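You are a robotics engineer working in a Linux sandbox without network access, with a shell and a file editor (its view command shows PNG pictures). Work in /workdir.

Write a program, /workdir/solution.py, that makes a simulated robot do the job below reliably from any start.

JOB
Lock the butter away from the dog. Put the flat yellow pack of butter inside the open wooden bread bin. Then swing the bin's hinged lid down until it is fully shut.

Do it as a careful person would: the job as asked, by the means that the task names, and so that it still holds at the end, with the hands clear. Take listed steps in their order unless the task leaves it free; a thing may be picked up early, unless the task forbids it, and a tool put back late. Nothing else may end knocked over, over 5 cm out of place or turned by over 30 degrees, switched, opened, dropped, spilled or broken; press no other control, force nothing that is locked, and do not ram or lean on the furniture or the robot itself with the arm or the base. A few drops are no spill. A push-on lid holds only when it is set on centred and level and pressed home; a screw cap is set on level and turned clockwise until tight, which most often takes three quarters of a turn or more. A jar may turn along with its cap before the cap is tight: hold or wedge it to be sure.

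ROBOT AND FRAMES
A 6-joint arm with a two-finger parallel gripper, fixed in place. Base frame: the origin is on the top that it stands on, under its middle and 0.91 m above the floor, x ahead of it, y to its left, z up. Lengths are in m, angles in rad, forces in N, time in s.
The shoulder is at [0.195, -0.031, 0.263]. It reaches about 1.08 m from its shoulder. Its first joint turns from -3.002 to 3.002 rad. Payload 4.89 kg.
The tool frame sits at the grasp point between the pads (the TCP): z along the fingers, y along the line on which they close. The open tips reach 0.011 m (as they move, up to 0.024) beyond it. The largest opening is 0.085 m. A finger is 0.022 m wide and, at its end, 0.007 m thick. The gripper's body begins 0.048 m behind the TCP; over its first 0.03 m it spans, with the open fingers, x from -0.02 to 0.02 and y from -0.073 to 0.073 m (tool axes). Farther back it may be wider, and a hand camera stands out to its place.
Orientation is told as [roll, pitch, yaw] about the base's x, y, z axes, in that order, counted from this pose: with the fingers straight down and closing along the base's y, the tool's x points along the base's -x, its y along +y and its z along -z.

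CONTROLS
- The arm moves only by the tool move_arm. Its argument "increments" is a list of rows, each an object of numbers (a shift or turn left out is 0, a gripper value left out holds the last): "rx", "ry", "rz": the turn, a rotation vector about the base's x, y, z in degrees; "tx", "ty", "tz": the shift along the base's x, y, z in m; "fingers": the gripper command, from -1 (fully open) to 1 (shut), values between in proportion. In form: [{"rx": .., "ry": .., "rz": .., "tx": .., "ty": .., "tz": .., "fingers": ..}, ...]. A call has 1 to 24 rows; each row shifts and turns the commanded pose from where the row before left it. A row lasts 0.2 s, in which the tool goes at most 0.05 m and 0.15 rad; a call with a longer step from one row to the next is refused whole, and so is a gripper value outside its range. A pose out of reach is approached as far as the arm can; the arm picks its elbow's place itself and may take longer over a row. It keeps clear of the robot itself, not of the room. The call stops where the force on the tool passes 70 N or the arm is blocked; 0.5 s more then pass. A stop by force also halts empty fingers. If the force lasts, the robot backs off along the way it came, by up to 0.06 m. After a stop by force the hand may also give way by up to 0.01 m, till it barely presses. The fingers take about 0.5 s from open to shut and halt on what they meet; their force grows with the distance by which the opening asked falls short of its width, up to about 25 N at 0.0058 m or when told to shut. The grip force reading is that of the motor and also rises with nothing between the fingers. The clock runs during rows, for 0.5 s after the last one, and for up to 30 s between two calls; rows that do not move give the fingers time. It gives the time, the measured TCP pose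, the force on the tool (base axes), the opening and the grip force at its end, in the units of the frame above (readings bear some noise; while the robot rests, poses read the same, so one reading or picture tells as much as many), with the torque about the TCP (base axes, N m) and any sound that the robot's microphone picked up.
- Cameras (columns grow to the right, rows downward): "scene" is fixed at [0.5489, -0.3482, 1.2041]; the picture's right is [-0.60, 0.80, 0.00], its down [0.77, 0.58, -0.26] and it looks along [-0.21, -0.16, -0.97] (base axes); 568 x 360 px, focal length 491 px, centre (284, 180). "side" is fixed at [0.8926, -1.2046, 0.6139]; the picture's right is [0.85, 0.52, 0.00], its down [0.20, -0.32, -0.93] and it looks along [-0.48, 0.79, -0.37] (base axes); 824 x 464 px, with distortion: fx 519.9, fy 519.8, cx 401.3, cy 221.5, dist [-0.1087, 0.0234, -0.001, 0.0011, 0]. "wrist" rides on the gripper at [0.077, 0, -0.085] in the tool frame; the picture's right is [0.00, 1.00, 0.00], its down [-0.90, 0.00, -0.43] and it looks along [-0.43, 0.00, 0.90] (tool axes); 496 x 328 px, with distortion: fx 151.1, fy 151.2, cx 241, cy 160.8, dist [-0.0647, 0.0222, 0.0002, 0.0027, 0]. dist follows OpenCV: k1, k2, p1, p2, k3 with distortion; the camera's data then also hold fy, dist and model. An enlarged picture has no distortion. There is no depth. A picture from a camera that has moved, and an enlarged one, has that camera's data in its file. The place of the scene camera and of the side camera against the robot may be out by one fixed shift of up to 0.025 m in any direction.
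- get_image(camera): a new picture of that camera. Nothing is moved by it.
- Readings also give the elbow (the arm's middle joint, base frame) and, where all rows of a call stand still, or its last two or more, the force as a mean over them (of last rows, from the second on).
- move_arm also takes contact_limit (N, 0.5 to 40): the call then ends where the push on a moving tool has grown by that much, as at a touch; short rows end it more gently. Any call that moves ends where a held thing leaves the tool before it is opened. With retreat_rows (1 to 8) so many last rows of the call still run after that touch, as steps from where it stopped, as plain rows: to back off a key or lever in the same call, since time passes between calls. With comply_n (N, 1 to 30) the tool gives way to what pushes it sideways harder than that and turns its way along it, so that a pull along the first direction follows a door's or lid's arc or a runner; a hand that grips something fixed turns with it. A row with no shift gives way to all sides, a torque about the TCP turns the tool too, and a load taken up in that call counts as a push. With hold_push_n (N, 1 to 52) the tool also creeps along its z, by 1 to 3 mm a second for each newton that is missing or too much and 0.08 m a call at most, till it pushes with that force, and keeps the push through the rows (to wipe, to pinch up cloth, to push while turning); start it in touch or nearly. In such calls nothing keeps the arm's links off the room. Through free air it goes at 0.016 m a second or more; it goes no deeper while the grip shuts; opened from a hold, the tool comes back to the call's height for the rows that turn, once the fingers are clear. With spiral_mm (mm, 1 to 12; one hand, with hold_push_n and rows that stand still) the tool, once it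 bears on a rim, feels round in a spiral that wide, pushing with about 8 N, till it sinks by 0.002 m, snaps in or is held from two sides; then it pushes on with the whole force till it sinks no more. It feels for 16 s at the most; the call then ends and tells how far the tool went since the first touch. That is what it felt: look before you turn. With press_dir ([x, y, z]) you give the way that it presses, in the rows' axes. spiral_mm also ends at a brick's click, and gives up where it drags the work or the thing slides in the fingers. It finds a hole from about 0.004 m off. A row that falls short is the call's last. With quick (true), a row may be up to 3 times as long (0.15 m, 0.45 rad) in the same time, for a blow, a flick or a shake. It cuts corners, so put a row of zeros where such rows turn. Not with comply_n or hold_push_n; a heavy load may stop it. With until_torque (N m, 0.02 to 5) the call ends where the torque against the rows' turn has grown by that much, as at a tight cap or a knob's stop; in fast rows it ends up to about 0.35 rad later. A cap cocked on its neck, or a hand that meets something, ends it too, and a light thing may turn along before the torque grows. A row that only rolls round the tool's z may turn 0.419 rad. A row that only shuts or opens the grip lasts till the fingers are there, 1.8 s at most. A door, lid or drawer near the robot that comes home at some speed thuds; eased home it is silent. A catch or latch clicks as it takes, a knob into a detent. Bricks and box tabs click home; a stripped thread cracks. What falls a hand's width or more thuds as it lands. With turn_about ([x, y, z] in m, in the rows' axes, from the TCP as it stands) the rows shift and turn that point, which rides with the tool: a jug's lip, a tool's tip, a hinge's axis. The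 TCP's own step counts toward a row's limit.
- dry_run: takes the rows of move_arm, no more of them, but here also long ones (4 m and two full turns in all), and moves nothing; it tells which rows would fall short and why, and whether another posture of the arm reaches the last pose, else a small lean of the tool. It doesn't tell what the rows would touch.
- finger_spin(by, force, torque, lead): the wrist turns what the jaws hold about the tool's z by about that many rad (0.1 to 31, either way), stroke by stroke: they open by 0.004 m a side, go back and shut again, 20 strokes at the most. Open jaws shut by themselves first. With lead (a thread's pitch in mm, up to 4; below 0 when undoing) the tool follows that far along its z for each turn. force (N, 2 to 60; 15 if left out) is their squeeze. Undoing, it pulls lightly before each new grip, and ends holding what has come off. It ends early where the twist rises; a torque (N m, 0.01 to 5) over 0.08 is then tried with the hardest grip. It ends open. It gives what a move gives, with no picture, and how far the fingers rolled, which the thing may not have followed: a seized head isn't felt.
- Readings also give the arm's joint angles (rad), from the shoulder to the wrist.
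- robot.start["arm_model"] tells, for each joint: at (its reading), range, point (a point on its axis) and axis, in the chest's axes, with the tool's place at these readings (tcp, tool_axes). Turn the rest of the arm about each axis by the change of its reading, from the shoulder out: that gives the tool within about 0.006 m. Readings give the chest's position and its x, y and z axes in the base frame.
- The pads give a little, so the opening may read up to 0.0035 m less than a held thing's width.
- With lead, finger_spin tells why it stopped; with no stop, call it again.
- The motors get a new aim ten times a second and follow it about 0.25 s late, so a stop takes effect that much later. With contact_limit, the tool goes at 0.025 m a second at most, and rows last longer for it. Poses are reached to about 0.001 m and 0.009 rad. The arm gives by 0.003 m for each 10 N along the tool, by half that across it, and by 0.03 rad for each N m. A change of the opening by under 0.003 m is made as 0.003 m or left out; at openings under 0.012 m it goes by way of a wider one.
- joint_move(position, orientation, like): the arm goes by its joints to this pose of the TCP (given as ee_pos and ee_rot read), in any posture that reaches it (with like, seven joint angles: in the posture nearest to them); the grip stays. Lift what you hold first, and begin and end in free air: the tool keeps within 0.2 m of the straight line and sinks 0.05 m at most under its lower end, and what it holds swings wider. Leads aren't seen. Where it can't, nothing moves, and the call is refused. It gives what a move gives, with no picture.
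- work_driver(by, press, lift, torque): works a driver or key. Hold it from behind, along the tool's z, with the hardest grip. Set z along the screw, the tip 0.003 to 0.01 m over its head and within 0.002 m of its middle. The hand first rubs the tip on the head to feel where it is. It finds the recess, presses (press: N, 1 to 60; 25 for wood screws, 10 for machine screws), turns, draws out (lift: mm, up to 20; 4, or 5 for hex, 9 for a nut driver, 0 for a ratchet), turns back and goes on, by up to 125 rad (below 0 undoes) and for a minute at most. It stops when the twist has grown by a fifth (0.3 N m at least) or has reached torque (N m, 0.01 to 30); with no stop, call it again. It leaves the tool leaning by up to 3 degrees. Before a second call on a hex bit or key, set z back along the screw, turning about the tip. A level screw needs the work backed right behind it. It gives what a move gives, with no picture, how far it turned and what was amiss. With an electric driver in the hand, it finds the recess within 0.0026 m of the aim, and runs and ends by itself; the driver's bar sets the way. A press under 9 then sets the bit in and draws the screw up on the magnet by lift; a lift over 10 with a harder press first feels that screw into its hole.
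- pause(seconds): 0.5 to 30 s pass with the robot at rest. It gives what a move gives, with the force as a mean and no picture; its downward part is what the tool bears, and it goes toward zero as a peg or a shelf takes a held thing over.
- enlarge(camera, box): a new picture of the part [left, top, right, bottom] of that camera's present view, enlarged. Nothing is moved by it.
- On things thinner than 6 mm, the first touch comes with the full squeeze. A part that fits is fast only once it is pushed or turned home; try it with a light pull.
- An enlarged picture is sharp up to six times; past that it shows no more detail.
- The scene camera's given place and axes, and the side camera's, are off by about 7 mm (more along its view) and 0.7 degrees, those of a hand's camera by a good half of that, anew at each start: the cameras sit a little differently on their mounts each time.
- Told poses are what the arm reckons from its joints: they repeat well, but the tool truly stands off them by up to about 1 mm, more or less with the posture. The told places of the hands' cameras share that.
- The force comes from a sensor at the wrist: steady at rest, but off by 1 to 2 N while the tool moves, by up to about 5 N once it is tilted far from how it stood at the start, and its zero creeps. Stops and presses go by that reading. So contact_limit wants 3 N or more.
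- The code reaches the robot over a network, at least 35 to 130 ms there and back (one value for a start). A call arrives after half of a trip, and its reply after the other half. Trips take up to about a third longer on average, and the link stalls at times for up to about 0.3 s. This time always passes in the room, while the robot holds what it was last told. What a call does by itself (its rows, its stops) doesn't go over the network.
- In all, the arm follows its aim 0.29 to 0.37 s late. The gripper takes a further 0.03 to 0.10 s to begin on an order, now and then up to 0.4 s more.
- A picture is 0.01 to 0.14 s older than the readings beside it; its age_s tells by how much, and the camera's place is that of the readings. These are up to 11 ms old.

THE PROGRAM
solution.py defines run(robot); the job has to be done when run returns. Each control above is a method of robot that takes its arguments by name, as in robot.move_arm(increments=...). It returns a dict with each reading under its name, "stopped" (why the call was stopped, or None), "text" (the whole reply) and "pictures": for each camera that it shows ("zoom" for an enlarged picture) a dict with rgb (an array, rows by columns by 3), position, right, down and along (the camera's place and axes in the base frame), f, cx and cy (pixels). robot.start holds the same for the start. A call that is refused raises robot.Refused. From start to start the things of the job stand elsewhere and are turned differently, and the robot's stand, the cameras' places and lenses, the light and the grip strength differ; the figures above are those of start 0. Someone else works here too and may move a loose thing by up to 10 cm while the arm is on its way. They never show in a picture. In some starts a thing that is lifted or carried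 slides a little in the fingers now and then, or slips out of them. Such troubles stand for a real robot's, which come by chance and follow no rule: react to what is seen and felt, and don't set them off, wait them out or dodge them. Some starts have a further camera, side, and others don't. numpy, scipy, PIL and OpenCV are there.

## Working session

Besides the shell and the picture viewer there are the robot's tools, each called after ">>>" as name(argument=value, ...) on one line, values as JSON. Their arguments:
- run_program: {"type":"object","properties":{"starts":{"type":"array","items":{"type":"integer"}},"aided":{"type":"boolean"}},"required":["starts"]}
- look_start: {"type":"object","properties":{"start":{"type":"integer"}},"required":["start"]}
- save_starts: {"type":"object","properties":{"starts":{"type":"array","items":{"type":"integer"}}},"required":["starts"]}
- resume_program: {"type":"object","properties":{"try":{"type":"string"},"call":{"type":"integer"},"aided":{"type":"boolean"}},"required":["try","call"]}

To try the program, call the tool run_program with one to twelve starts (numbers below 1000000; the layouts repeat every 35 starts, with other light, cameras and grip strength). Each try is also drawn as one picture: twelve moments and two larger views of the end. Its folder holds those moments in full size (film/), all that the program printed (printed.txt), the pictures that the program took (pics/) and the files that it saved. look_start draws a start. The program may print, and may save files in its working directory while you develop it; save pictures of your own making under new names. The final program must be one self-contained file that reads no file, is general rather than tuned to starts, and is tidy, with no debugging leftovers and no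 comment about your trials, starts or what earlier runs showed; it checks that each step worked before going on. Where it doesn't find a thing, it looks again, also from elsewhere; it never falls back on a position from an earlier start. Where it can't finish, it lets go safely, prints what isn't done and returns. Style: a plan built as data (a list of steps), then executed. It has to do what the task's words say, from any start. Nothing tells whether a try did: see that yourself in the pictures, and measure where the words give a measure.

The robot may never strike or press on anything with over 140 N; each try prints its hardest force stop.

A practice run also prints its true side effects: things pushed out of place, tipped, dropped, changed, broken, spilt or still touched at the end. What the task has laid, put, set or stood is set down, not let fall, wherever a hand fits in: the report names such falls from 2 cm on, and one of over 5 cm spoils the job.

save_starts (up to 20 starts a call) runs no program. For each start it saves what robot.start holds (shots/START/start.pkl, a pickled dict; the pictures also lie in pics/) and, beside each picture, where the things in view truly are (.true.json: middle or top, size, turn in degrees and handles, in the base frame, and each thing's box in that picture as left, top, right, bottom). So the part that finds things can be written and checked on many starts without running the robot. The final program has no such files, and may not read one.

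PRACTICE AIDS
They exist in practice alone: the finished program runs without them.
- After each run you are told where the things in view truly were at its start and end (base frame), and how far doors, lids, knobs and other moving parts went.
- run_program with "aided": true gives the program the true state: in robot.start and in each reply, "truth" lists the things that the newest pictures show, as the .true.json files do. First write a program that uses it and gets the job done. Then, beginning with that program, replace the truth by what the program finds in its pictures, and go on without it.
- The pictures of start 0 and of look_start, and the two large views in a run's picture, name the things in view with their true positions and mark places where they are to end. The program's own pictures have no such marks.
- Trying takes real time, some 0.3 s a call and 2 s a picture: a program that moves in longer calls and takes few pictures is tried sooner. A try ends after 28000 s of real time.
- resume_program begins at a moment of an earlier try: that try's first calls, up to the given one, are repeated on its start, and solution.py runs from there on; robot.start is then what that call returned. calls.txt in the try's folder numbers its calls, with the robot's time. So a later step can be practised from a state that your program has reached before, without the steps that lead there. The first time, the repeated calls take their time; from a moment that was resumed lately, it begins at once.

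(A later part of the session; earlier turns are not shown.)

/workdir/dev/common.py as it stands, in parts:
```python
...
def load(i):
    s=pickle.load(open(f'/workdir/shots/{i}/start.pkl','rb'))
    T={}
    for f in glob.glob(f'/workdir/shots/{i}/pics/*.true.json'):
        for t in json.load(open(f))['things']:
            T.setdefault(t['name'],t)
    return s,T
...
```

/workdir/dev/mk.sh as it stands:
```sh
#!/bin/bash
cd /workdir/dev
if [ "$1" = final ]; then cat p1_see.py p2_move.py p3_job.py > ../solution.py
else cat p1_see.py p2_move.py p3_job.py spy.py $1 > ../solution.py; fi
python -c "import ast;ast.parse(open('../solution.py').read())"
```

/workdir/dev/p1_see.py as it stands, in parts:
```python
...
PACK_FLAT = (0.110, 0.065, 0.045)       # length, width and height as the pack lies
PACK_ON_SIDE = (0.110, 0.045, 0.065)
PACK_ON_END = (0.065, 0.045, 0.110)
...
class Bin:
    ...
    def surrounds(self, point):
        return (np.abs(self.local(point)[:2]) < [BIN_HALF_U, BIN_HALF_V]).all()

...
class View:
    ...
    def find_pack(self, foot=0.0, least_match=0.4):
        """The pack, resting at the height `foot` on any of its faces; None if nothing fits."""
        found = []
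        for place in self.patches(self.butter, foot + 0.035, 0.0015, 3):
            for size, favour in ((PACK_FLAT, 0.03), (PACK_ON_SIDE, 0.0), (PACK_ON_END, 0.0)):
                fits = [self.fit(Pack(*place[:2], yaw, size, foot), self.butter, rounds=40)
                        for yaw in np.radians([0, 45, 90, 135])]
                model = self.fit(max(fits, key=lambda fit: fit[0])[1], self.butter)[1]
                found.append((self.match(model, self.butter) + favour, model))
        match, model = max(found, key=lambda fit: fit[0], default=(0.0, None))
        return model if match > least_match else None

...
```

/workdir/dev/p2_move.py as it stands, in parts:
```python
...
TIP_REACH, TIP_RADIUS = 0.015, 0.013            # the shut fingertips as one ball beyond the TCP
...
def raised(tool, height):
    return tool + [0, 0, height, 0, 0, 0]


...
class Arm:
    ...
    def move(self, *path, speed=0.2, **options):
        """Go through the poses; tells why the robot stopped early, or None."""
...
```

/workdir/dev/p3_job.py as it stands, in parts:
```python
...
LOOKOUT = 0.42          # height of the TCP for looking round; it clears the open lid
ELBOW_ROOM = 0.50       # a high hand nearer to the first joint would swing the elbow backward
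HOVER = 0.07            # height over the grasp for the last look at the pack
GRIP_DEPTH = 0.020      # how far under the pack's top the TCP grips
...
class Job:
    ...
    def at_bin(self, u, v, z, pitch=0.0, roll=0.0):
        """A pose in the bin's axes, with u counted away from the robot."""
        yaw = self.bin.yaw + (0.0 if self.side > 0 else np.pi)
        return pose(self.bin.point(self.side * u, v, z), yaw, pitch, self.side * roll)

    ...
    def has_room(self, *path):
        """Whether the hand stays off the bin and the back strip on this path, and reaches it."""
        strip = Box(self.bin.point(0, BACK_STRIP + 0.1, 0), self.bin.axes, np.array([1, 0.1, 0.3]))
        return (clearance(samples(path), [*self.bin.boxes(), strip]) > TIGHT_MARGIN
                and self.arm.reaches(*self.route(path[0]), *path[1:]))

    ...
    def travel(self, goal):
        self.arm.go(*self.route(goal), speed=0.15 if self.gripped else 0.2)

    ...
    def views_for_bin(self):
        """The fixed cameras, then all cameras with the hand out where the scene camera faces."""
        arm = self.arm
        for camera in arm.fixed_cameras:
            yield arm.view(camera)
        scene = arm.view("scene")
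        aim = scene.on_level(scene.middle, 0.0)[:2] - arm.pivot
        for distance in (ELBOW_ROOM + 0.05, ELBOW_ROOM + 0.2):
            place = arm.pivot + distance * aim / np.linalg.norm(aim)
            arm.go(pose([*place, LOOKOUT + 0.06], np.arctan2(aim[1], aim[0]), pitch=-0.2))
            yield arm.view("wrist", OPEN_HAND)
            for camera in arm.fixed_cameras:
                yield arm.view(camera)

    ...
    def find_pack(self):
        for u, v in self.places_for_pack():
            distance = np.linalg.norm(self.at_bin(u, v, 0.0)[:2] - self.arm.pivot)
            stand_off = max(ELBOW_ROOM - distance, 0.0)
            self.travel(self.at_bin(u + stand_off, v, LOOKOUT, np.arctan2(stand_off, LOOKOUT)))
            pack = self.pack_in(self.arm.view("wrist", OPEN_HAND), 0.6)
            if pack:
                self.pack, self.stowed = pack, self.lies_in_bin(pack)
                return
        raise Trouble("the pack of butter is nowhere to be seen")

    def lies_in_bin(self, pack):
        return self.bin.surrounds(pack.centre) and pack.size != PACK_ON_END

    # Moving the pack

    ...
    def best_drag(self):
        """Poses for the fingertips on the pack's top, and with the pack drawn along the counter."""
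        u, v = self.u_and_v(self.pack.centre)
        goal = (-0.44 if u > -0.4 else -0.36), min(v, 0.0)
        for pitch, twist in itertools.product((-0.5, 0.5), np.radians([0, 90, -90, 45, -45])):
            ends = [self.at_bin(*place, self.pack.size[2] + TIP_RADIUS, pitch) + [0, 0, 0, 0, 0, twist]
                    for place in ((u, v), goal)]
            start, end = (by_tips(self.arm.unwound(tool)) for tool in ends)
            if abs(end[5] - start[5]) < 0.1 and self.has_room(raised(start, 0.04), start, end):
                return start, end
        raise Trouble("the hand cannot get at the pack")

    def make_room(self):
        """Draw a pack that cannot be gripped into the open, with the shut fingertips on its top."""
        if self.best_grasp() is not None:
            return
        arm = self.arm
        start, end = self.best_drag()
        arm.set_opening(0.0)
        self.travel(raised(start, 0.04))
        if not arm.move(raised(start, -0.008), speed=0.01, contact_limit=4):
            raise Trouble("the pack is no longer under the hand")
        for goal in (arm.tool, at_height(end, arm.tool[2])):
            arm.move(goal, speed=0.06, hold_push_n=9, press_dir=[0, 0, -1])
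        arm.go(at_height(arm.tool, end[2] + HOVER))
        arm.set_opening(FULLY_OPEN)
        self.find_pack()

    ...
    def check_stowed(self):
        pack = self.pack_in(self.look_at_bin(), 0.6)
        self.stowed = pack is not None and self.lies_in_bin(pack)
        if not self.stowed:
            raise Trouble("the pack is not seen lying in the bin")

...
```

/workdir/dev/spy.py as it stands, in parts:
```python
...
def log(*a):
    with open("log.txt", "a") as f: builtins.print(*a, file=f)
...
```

>>> run_program(starts=[3,8,34,2,6,20], aided=true)

```text
start 3: the program ran to its end; ended at 115 s after 71 calls; force stops 0; side effects: none; picture: runs/015_start3/film.png
truly, at the start (base frame, m): salted butter box middle [0.195, -0.315, 0.023], turned 38.0 degrees; bread bin inside top [0.665, -0.608, 0.012], turned -45.0 degrees; bread bin lid middle [0.725, -0.548, 0.253], turned to 80.0 degrees (shut 0.0, open 88.0); lavender stalk middle [0.768, -0.197, 0.314], turned -46.0 degrees; short lavender stalk middle [0.788, -0.159, 0.297], turned -45.0 degrees; extractor wall switch middle [0.425, 0.113, 0.174], turned to -9.0 degrees (shut -9.0, open 9.0); black paint brush middle [0.802, -0.166, 0.301], turned -48.0 degrees; red ribbon bow middle [0.714, -0.184, 0.235], turned -45.0 degrees; white brush pot middle [0.785, -0.176, 0.263], turned -45.0 degrees; spray trigger middle [0.686, -0.275, 0.213], turned to -0.0 degrees (shut 0.0, open 22.0)
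truly, at the end (base frame, m): salted butter box middle [0.65, -0.6, 0.047], turned -45.0 degrees; bread bin inside top [0.665, -0.608, 0.012], turned -45.0 degrees; bread bin lid middle [0.664, -0.609, 0.138], turned to -0.0 degrees (shut 0.0, open 88.0); spray trigger middle [0.686, -0.275, 0.213], turned to -0.0 degrees (shut 0.0, open 22.0); bread bin middle [0.665, -0.608, 0.065], turned -45.0 degrees; slice of bread middle [0.611, -0.556, 0.019]; lavender stalk middle [0.768, -0.197, 0.314], turned -46.0 degrees; kitchen spray bottle middle [0.709, -0.299, 0.134], turned -45.0 degrees; succulent tray middle [0.833, -0.288, 0.239], turned -45.0 degrees; red ribbon bow middle [0.714, -0.184, 0.235], turned -45.0 degrees
truly, parts that move: bread bin lid turns from 0 (shut) to 88 (open) degrees: 80 at the start, -0 to 80 on the way, -0 at the end; extractor wall switch turns from -9 (shut) to 9 (open) degrees: -9 at the start, -9 to -9 on the way, -9 at the end; spray trigger turns from 0 (shut) to 22 (open) degrees: -0 at the start, -0 to -0 on the way, -0 at the end; window top drawer slides from 0 (shut) to 420 (open) mm: 0 at the start, 0 to 0 on the way, 0 at the end; soap plunger slides from 0 (shut) to 14 (open) mm: -0 at the start, -0 to -0 on the way, -0 at the end; window second drawer slides from 0 (shut) to 420 (open) mm: 0 at the start, 0 to 0 on the way, 0 at the end
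Could not carry the pack to the bin: stopped in row 13: the held thing left the tool.
Could not see that the pack is in: the pack is not seen lying in the bin.
Done: the butter is in the bread bin and the lid is shut.

start 8: the program ran to its end; ended at 89 s after 53 calls; force stops 0; side effects: none; picture: runs/015_start8/film.png
truly, at the start (base frame, m): salted butter box middle [0.304, 0.153, 0.023], turned -110.0 degrees; bread bin inside top [0.608, 0.594, 0.012], turned 45.0 degrees; bread bin lid middle [0.548, 0.654, 0.253], turned to 80.0 degrees (shut 0.0, open 88.0)
truly, at the end (base frame, m): salted butter box middle [0.597, 0.583, 0.047], turned -134.0 degrees; bread bin inside top [0.608, 0.594, 0.012], turned 45.0 degrees; bread bin lid middle [0.609, 0.593, 0.138], turned to -0.0 degrees (shut 0.0, open 88.0); spray trigger middle [0.275, 0.615, 0.213], turned to -0.0 degrees (shut 0.0, open 22.0); bread bin middle [0.608, 0.594, 0.065], turned 45.0 degrees; slice of bread middle [0.556, 0.54, 0.019]; lavender stalk middle [0.198, 0.697, 0.314], turned 44.0 degrees; kitchen spray bottle middle [0.299, 0.639, 0.134], turned 45.0 degrees; succulent tray middle [0.288, 0.762, 0.239], turned 45.0 degrees; red ribbon bow middle [0.185, 0.643, 0.235], turned 45.0 degrees
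truly, parts that move: bread bin lid turns from 0 (shut) to 88 (open) degrees: 80 at the start, -0 to 80 on the way, -0 at the end; spray trigger turns from 0 (shut) to 22 (open) degrees: -0 at the start, -0 to -0 on the way, -0 at the end; soap plunger slides from 0 (shut) to 14 (open) mm: -0 at the start, -0 to -0 on the way, -0 at the end
Could not see that the pack is in: the pack is not seen lying in the bin.
Done: the butter is in the bread bin and the lid is shut.

start 34: the program ran to its end; ended at 116 s after 75 calls; force stops 0; side effects: none; picture: runs/015_start34/film.png
truly, at the start (base frame, m): salted butter box middle [0.281, 0.153, 0.023], turned -53.0 degrees; bread bin inside top [0.643, 0.629, 0.012], turned 45.0 degrees; bread bin lid middle [0.584, 0.689, 0.253], turned to 80.0 degrees (shut 0.0, open 88.0)
truly, at the end (base frame, m): salted butter box middle [0.234, 0.179, 0.023], turned -52.0 degrees; bread bin inside top [0.643, 0.629, 0.012], turned 45.0 degrees; bread bin lid middle [0.584, 0.689, 0.253], turned to 80.0 degrees (shut 0.0, open 88.0); garden notebook middle [0.03, 0.349, 0.004], turned 53.0 degrees; small white bowl middle [-0.083, 0.228, 0.023], turned 45.0 degrees; pink measuring cup middle [0.141, 0.495, 0.024], turned 45.0 degrees; extractor wall switch middle [-0.077, 0.39, 0.174], turned to -9.0 degrees (shut -9.0, open 9.0); bin liner roll middle [0.285, 0.534, 0.028], turned 13.0 degrees; wooden darning egg middle [-0.172, 0.25, 0.033], turned 45.0 degrees
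truly, parts that move: bread bin lid turns from 0 (shut) to 88 (open) degrees: 80 at the start, 80 to 80 on the way, 80 at the end; spray trigger turns from 0 (shut) to 22 (open) degrees: -0 at the start, -0 to -0 on the way, -0 at the end; extractor wall switch turns from -9 (shut) to 9 (open) degrees: -9 at the start, -9 to -9 on the way, -9 at the end
Could not make room to grip the pack: the pack is no longer under the hand.
Could not make room to grip the pack: the pack is no longer under the hand.
Could not make room to grip the pack: the pack is no longer under the hand.
Could not make room to grip the pack: the pack is no longer under the hand.
Could not make room to grip the pack: the pack is no longer under the hand.
Not done: the butter is not in the bread bin, and the lid is not shut.

start 2: the program ran to its end; ended at 107 s after 63 calls; force stops 0; side effects: none; picture: runs/015_start2/film.png
truly, at the start (base frame, m): salted butter box middle [0.42, -0.635, 0.023], turned 136.0 degrees; bread bin inside top [0.665, -0.608, 0.012], turned -45.0 degrees; bread bin lid middle [0.725, -0.548, 0.253], turned to 80.0 degrees (shut 0.0, open 88.0); extractor wall switch middle [0.425, 0.113, 0.174], turned to -9.0 degrees (shut -9.0, open 9.0); lavender stalk middle [0.768, -0.197, 0.314], turned -46.0 degrees; short lavender stalk middle [0.788, -0.159, 0.297], turned -45.0 degrees; red ribbon bow middle [0.714, -0.184, 0.235], turned -45.0 degrees; black paint brush middle [0.802, -0.166, 0.301], turned -48.0 degrees; back door socket right switch middle [0.301, 0.237, 0.199], turned to -9.0 degrees (shut -9.0, open 9.0); white brush pot middle [0.785, -0.176, 0.263], turned -45.0 degrees; back door socket left switch middle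 [0.288, 0.25, 0.199], turned to -9.0 degrees (shut -9.0, open 9.0); spray trigger middle [0.686, -0.275, 0.213], turned to -0.0 degrees (shut 0.0, open 22.0)
truly, at the end (base frame, m): salted butter box middle [0.654, -0.598, 0.047], turned 136.0 degrees; bread bin inside top [0.665, -0.608, 0.012], turned -45.0 degrees; bread bin lid middle [0.725, -0.548, 0.253], turned to 80.0 degrees (shut 0.0, open 88.0); bread bin middle [0.665, -0.608, 0.065], turned -45.0 degrees; spray trigger middle [0.686, -0.275, 0.213], turned to -0.0 degrees (shut 0.0, open 22.0); slice of bread middle [0.611, -0.556, 0.019]; soap plunger middle [0.93, -0.513, 0.151], slid to -0.0 (shut 0.0, open 0.014); succulent tray middle [0.833, -0.288, 0.239], turned -45.0 degrees; slice of bread middle [0.707, -0.651, 0.019]; lavender stalk middle [0.768, -0.197, 0.314], turned -46.0 degrees; plant food dropper bottle middle [0.912, -0.318, 0.265], turned -45.0 degrees; kitchen spray bottle middle [0.709, -0.299, 0.134], turned -45.0 degrees; washing-up liquid cap middle [1.028, -0.632, 0.219], turned -45.0 degrees; wooden terrarium middle [1.011, -0.381, 0.325], turned -45.0 degrees
truly, parts that move: bread bin lid turns from 0 (shut) to 88 (open) degrees: 80 at the start, 80 to 80 on the way, 80 at the end; extractor wall switch turns from -9 (shut) to 9 (open) degrees: -9 at the start, -9 to -9 on the way, -9 at the end; back door socket right switch turns from -9 (shut) to 9 (open) degrees: -9 at the start, -9 to -9 on the way, -9 at the end; back door socket left switch turns from -9 (shut) to 9 (open) degrees: -9 at the start, -9 to -9 on the way, -9 at the end; spray trigger turns from 0 (shut) to 22 (open) degrees: -0 at the start, -0 to -0 on the way, -0 at the end; soap plunger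 slides from 0 (shut) to 14 (open) mm: -0 at the start, -0 to -0 on the way, -0 at the end
Could not see that the pack is in: the pack is not seen lying in the bin.
Could not find the pack: the arm fell short of its goal.
Could not find the pack: the arm fell short of its goal.
Could not find the pack: the arm fell short of its goal.
Not done: the butter is not in the bread bin, and the lid is not shut.

start 6: the program ran to its end; ended at 89 s after 53 calls; force stops 0; side effects: none; picture: runs/015_start6/film.png
truly, at the start (base frame, m): salted butter box middle [0.298, -0.249, 0.023], turned 78.0 degrees; bread bin inside top [0.665, -0.608, 0.012], turned -45.0 degrees; bread bin lid middle [0.724, -0.548, 0.253], turned to 80.0 degrees (shut 0.0, open 88.0)
truly, at the end (base frame, m): salted butter box middle [0.655, -0.599, 0.047], turned 134.0 degrees; bread bin inside top [0.665, -0.608, 0.012], turned -45.0 degrees; bread bin lid middle [0.663, -0.609, 0.138], turned to -0.0 degrees (shut 0.0, open 88.0); spray trigger middle [0.686, -0.275, 0.213], turned to -0.0 degrees (shut 0.0, open 22.0); bread bin middle [0.665, -0.608, 0.065], turned -45.0 degrees; slice of bread middle [0.611, -0.556, 0.019]; lavender stalk middle [0.768, -0.198, 0.314], turned -46.0 degrees; kitchen spray bottle middle [0.709, -0.299, 0.134], turned -45.0 degrees; succulent tray middle [0.833, -0.288, 0.239], turned -45.0 degrees; red ribbon bow middle [0.713, -0.185, 0.235], turned -45.0 degrees
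truly, parts that move: bread bin lid turns from 0 (shut) to 88 (open) degrees: 80 at the start, -0 to 80 on the way, -0 at the end; spray trigger turns from 0 (shut) to 22 (open) degrees: -0 at the start, -0 to -0 on the way, -0 at the end; extractor wall switch turns from -9 (shut) to 9 (open) degrees: -9 at the start, -9 to -9 on the way, -9 at the end; soap plunger slides from 0 (shut) to 14 (open) mm: -0 at the start, -0 to -0 on the way, -0 at the end; window top drawer slides from 0 (shut) to 420 (open) mm: 0 at the start, 0 to 0 on the way, 0 at the end; window second drawer slides from 0 (shut) to 420 (open) mm: 0 at the start, 0 to 0 on the way, 0 at the end
Could not see that the pack is in: the pack is not seen lying in the bin.
Done: the butter is in the bread bin and the lid is shut.

start 20: the program ran to its end; ended at 124 s after 87 calls; force stops 0; side effects: none; picture: runs/015_start20/film.png
truly, at the start (base frame, m): salted butter box middle [0.388, -0.028, 0.023], turned -173.0 degrees; bread bin inside top [0.95, 0.04, 0.012], turned 0.0 degrees; bread bin lid middle [0.95, 0.125, 0.253], turned to 80.0 degrees (shut 0.0, open 88.0)
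truly, at the end (base frame, m): salted butter box middle [0.931, 0.032, 0.047], turned -180.0 degrees; bread bin lid middle [0.95, 0.125, 0.253], turned to 80.0 degrees (shut 0.0, open 88.0); bread bin middle [0.95, 0.04, 0.065], turned 0.0 degrees; spray trigger middle [0.73, 0.29, 0.213], turned to -0.0 degrees (shut 0.0, open 22.0); slice of bread middle [0.875, 0.039, 0.018]; succulent tray middle [0.843, 0.385, 0.239], turned 0.0 degrees; soap plunger middle [1.07, 0.295, 0.151], slid to -0.0 (shut 0.0, open 0.014); lavender stalk middle [0.732, 0.403, 0.314], turned -1.0 degrees; slice of bread middle [1.01, 0.039, 0.019]; plant food dropper bottle middle [0.92, 0.42, 0.265], turned 0.0 degrees; kitchen spray bottle middle [0.763, 0.29, 0.134], turned 0.0 degrees; wooden terrarium middle [1.035, 0.445, 0.325], turned 0.0 degrees; washing-up liquid cap middle [1.224, 0.28, 0.219], turned 0.0 degrees; red ribbon bow middle [0.685, 0.374, 0.235], turned 0.0 degrees
truly, parts that move: bread bin lid turns from 0 (shut) to 88 (open) degrees: 80 at the start, 80 to 80 on the way, 80 at the end; spray trigger turns from 0 (shut) to 22 (open) degrees: -0 at the start, -0 to -0 on the way, -0 at the end; extractor wall switch turns from -9 (shut) to 9 (open) degrees: -9 at the start, -9 to -9 on the way, -9 at the end; soap plunger slides from 0 (shut) to 14 (open) mm: -0 at the start, -0 to -0 on the way, -0 at the end; window top drawer slides from 0 (shut) to 420 (open) mm: 0 at the start, 0 to 0 on the way, 0 at the end; window second drawer slides from 0 (shut) to 420 (open) mm: 0 at the start, 0 to 0 on the way, 0 at the end
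Could not lay the pack into the bin: stopped in row 5: the held thing left the tool.
Could not see that the pack is in: the pack is not seen lying in the bin.
Could not find the pack: the arm fell short of its goal.
Could not find the pack: the arm fell short of its goal.
Could not find the pack: the arm fell short of its goal.
Not done: the butter is not in the bread bin, and the lid is not shut.
```

```bash
cd /workdir; python dev/summ.py 015 | cut -c1-900
```

```text
2 t 107 elbow 0.03 end (-0.015,-0.001,0.047) tilt 0 lid 80.0 touch [] | 10 drag-touch [-0.0, -0.5, 0.8]; 12:make_room moved (-0.154,-0.192,0.022)->(-0.435,-0.199,0.022) | see that the pack is in: the pack is not seen lying in the bin. / find the pack: the arm fell short of its goal. / find the pack: the arm fell short of its goal. / find the pack: the arm fell short of its goal. / Not done: the butter is not in the bread bin, and the lid is not shut.
3 t 115 elbow 0.05 end (-0.016,-0.005,0.047) tilt 0 lid -0.0 touch [0.1698] | 21:carry SLIP hand (-0.291,-0.037,0.186) pack (-0.300,-0.041,0.023) tilt 0 | carry the pack to the bin: stopped in row 13: the held thing left the  / see that the pack is in: the pack is not seen lying in the bin. / Done
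6 t 89 elbow 0.02 end (-0.013,-0.001,0.047) tilt 0 lid -0.0 touch [0.1695] |  | see that the pack is in: the pack is not seen lying in the bin. / Done
8 t 89 elbow 0.08 end (-0.016,-0.000,0.047) tilt 0 lid -0.0 touch [0.1698] | 10:line_up moved (-0.527,-0.097,0.023)->(-0.472,-0.060,0.023); 13:line_up moved (-0.472,-0.060,0.023)->(-0.445,-0.042,0.023) | see that the pack is in: the pack is not seen lying in the bin. / Done
20 t 124 elbow 0.09 end (-0.019,-0.008,0.047) tilt 1 lid 80.0 touch [] | 23:put_in SLIP hand (-0.176,-0.038,0.185) pack (-0.227,-0.037,0.023) tilt 0; 35 drag-touch [-0.0, -0.5, 0.0]; 37:make_room moved (-0.227,-0.037,0.022)->(-0.439,-0.037,0.022) | lay the pack into the bin: stopped in row 5: the held thing left the t / see that the pack is in: the pack is not seen lying in the bin. / find the pack: the arm fell short of its goal. / find the pack: the arm fell short of its goal. / find the pack: the arm fell short of its goal. / Not done: the butter is not in the bread bin, and the lid is not shut.
34 t 116 elbow 0.18 end (-0.607,-0.029,0.023) tilt 0 lid 80.0 touch [] | 13:make_room moved (-0.593,-0.081,0.023)->(-0.607,-0.029,0.023) | make room to grip the pack: the pack is no longer under the hand. / make room to grip the pack: the pack is no longer under the hand. / make room to grip the pack: the pack is no longer under the hand. / make room to grip the pack: the pack is no longer under the hand. / make room to grip the pack: the pack is no longer under the hand. / Not done: the butter is not in the bread bin, and the lid is not shut.
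```

```bash
cd /workdir; grep -A3 "check_stowed picture" runs/015_start{3,8,6,2,20}/log.txt | grep -E "SEE|picture" | cut -c1-140; sed -n 5,34p runs/015_start34/log.txt | cut -c1-230 | sed 's/would fall short//'; python - <<'E'
import re,pickle,cv2,numpy as np
ims=[]
for s in (3,8,6,2):
    n=int(re.search(r'(\d+) check_stowed picture',open(f'/workdir/runs/015_start{s}/log.txt').read()).group(1))
    p=pickle.load(open(f'/workdir/runs/015_start{s}/v{n:03d}_wrist.pkl','rb'))[0]
    ims.append(cv2.resize(p['rgb'][40:220,170:330,::-1],None,fx=2.5,fy=2.5,interpolation=cv2.INTER_CUBIC))
cv2.imwrite('/workdir/view/a.png',np.hstack(ims))
E
```

```text
runs/015_start3/log.txt:54 check_stowed picture wrist
runs/015_start3/log.txt-  SEE pack 0.6683 -0.6147 yaw 131.7 match 0.84 h 0.045 foot 0.0 ERR -23.1 -3.9 -3.3
runs/015_start3/log.txt-  SEE pack 0.6352 -0.5922 yaw 45.1 match 0.86 h 0.11 foot 0.025 ERR -5.0 16.0 -89.9
runs/015_start8/log.txt:36 check_stowed picture wrist
runs/015_start8/log.txt-  SEE pack 0.5954 0.5820 yaw 135.7 match 0.88 h 0.11 foot 0.0 ERR 0.4 1.9 89.7
runs/015_start8/log.txt-  SEE pack 0.5861 0.5703 yaw 134.7 match 0.86 h 0.11 foot 0.025 ERR -1.4 16.7 88.7
runs/015_start6/log.txt:36 check_stowed picture wrist
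runs/015_start6/log.txt-  SEE pack 0.6523 -0.5962 yaw 45.1 match 0.87 h 0.11 foot 0.0 ERR 0.1 3.9 -88.9
runs/015_start6/log.txt-  SEE pack 0.6409 -0.5871 yaw 45.8 match 0.86 h 0.11 foot 0.025 ERR -1.3 18.4 -88.2
runs/015_start2/log.txt:43 check_stowed picture wrist
runs/015_start2/log.txt-  SEE pack 0.6713 -0.6079 yaw 132.9 match 0.86 h 0.045 foot 0.0 ERR -19.0 -5.9 -3.1
runs/015_start2/log.txt-  SEE pack 0.6389 -0.5854 yaw 47.8 match 0.86 h 0.11 foot 0.025 ERR -0.9 19.6 -88.2
runs/015_start20/log.txt:67 check_stowed picture wrist
runs/015_start20/log.txt-  SEE pack 0.9528 0.0343 yaw -2.5 match 0.85 h 0.045 foot 0.0 ERR 21.7 3.3 -2.5
runs/015_start20/log.txt-  SEE pack 0.9126 0.0274 yaw 89.4 match 0.88 h 0.11 foot 0.025 ERR -4.8 18.3 89.4
  SEE bin 0.6447 0.6323 yaw 45.2 match 0.91 lid 78.1 ERR 3.5 1.1 0.2
4 places_for_pack picture scene
  SEE pack 0.2952 0.1314 yaw 127.1 match 0.93 h 0.045 foot 0.0 ERR -25.8 1.7 0.1
5 find_pack move_ 8 t 6.0 [0.4572, 0.2956, 0.4209] [0.0, 0.5, 0.79] F [1.1, 1.0, -0.6] w 0.085 B [0.281, 0.153, 0.023] -53.0 tilt 0 lid 80.0
6 find_pack picture wrist
  SEE pack 0.2829 0.1520 yaw 126.5 match 0.94 h 0.065 foot 0.0 ERR -2.0 -0.9 -0.5
7 best_grasp : row 6 (row 6: the arm would meet the robot's body; short by 0.044 m and 0.0 rad; no clear po
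8 best_grasp : row 6 (row 6: the arm would meet the robot's body; short by 0.048 m and 0.0 rad; no clear po
9 best_drag : row 3, 4, 5, 6, 7 (row 3: the arm would meet the robot's body; short by 0.065 m and 0.175 ra
11 make_room move_ 3 t 8.5 [0.4576, 0.2955, 0.4209] [0.0, 0.5, 0.79] F [1.6, 1.2, -0.7] w 0.0 B [0.281, 0.153, 0.023] -53.0 tilt 0 lid 80.0
12 make_room move_ 21 t 13.4 [0.2883, 0.1471, 0.1322] [0.0, -0.5, 2.36] F [0.2, -0.4, -1.4] w 0.0 B [0.281, 0.153, 0.023] -53.0 tilt 0 lid 80.0
13 make_room move_ 24 t 19.0 [0.2884, 0.1472, 0.0841] [0.0, -0.5, 2.36] F [0.3, -0.8, -1.4] w 0.0 B [0.234, 0.179, 0.023] -52.0 tilt 0 lid 80.0
14 make_room move_ 1 t 19.9 [0.2885, 0.1468, 0.0819] [0.0, -0.5, 2.36] F [0.1, -0.7, -1.6] w 0.0 B [0.234, 0.179, 0.023] -52.0 tilt 0 lid 80.0
PRINT Could not make room to grip the pack: the pack is no longer under the hand.
15 free_hand move_ 2 t 21.0 [0.2882, 0.1469, 0.1517] [0.0, -0.5, 2.36] F [0.1, -0.3, -1.5] w 0.0 B [0.234, 0.179, 0.023] -52.0 tilt 0 lid 80.0
16 free_hand move_ 3 t 22.7 [0.2882, 0.1469, 0.1516] [0.0, -0.5, 2.36] F [0.1, -0.4, -1.6] w 0.085 B [0.234, 0.179, 0.023] -52.0 tilt 0 lid 80.0
17 measure_bin move_ 16 t 26.7 [0.5748, 0.4901, 0.4203] [0.0, -0.3, 0.79] F [0.6, -0.5, -0.8] w 0.085 B [0.234, 0.179, 0.023] -52.0 tilt 0 lid 80.0
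18 measure_bin picture wrist
  SEE bin 0.6442 0.6326 yaw 45.3 match 0.94 lid 78.1 ERR 3.4 1.7 0.3
19 places_for_pack picture scene
  SEE pack 0.2468 0.1576 yaw 128.2 match 0.93 h 0.045 foot 0.0 ERR -24.8 3.2 0.2
20 find_pack move_ 9 t 29.6 [0.4272, 0.3393, 0.421] [0.0, 0.55, 0.79] F [1.2, 0.7, -0.3] w 0.085 B [0.234, 0.179, 0.023] -52.0 tilt 0 lid 80.0
21 find_pack picture wrist
  SEE pack 0.2357 0.1790 yaw 127.5 match 0.92 h 0.065 foot 0.0 ERR -1.1 -1.4 -0.5
22 best_grasp : row 4, 5, 6 (row 4: the arm would meet the robot's body; short by 0.007 m and 0.035 rad; ano
23 best_grasp : row 4, 5, 6 (row 4: the arm would meet the robot's body; short by 0.006 m and 0.017 rad; ano
24 best_drag : row 3, 4, 5, 6, 7 (row 3: the arm would meet the robot's body; short by 0.076 m and 0.192 ra
26 make_room move_ 3 t 31.7 [0.4273, 0.3395, 0.4207] [0.0, 0.55, 0.79] F [1.2, 0.7, -0.1] w 0.0 B [0.234, 0.179, 0.023] -52.0 tilt 0 lid 80.0
27 make_room move_ 21 t 36.7 [0.2405, 0.1748, 0.132] [0.0, -0.5, 2.36] F [0.6, -0.3, -1.6] w 0.0 B [0.234, 0.179, 0.023] -52.0 tilt 0 lid 80.0
28 make_room move_ 24 t 42.2 [0.241, 0.1742, 0.0836] [-0.0, -0.5, 2.37] F [0.1, -1.3, -0.7] w 0.0 B [0.234, 0.179, 0.023] -52.0 tilt 0 lid 80.0
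```

View /workdir/view/a.png

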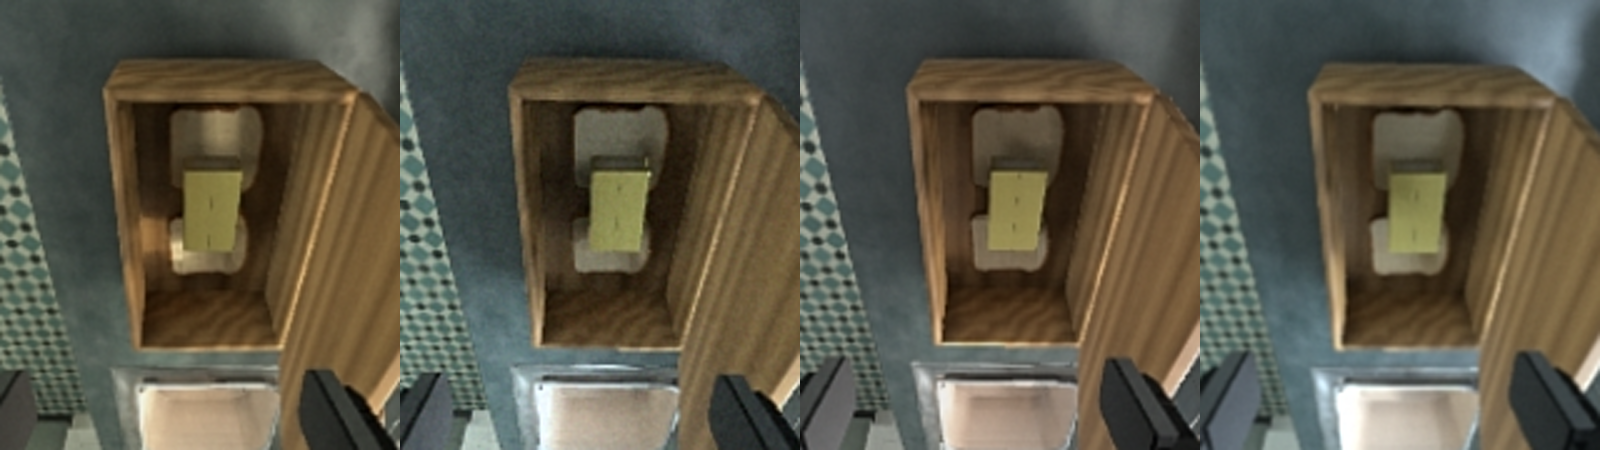

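```bash
cd /workdir/dev; python - <<'E'
s=open('p1_see.py').read()
s=s.replace("((PACK_FLAT, 0.03), (PACK_ON_SIDE, 0.0), (PACK_ON_END, 0.0))","((PACK_FLAT, 0.08), (PACK_ON_SIDE, 0.0), (PACK_ON_END, 0.0))")
open('p1_see.py','w').write(s)
s=open('p3_job.py').read()
s=s.replace('''ELBOW_ROOM = 0.50       # a high hand nearer to the first joint would swing the elbow backward
''','''NEAREST = 0.50          # a hand that high and nearer to the first joint swings the elbow back
FARTHEST = 0.70         # and one much farther from it is out of reach
''')
s=s.replace("for distance in (ELBOW_ROOM + 0.05, ELBOW_ROOM + 0.2):","for distance in (NEAREST + 0.05, FARTHEST):")
s=s.replace("stand_off = max(ELBOW_ROOM - distance, 0.0)","stand_off = np.clip(distance, NEAREST, FARTHEST) - distance")
s=s.replace("self.pack, self.stowed = pack, self.lies_in_bin(pack)","self.pack, self.stowed = pack, self.bin.surrounds(pack.centre)")
s=s.replace('''    def lies_in_bin(self, pack):
        return self.bin.surrounds(pack.centre) and pack.size != PACK_ON_END

''','')
s=s.replace("self.stowed = pack is not None and self.lies_in_bin(pack)","self.stowed = pack is not None and self.bin.surrounds(pack.centre)")
s=s.replace('''self.at_bin(*place, self.pack.size[2] + TIP_RADIUS, pitch) + [0, 0, 0, 0, 0, twist]''','''self.at_bin(*place, PACK_FLAT[2] + TIP_RADIUS, pitch) + [0, 0, 0, 0, 0, twist]''')
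s=s.replace("self.has_room(raised(start, 0.04), start, end)","self.has_room(raised(start, HOVER), start, end)")
s=s.replace('''        self.travel(raised(start, 0.04))
        if not arm.move(raised(start, -0.008), speed=0.01, contact_limit=4):''','''        self.travel(raised(start, HOVER))
        if not arm.move(raised(start, -0.008), speed=0.015, contact_limit=4):''')
open('p3_job.py','w').write(s)
E
./mk.sh
```

```text
(no output)
```

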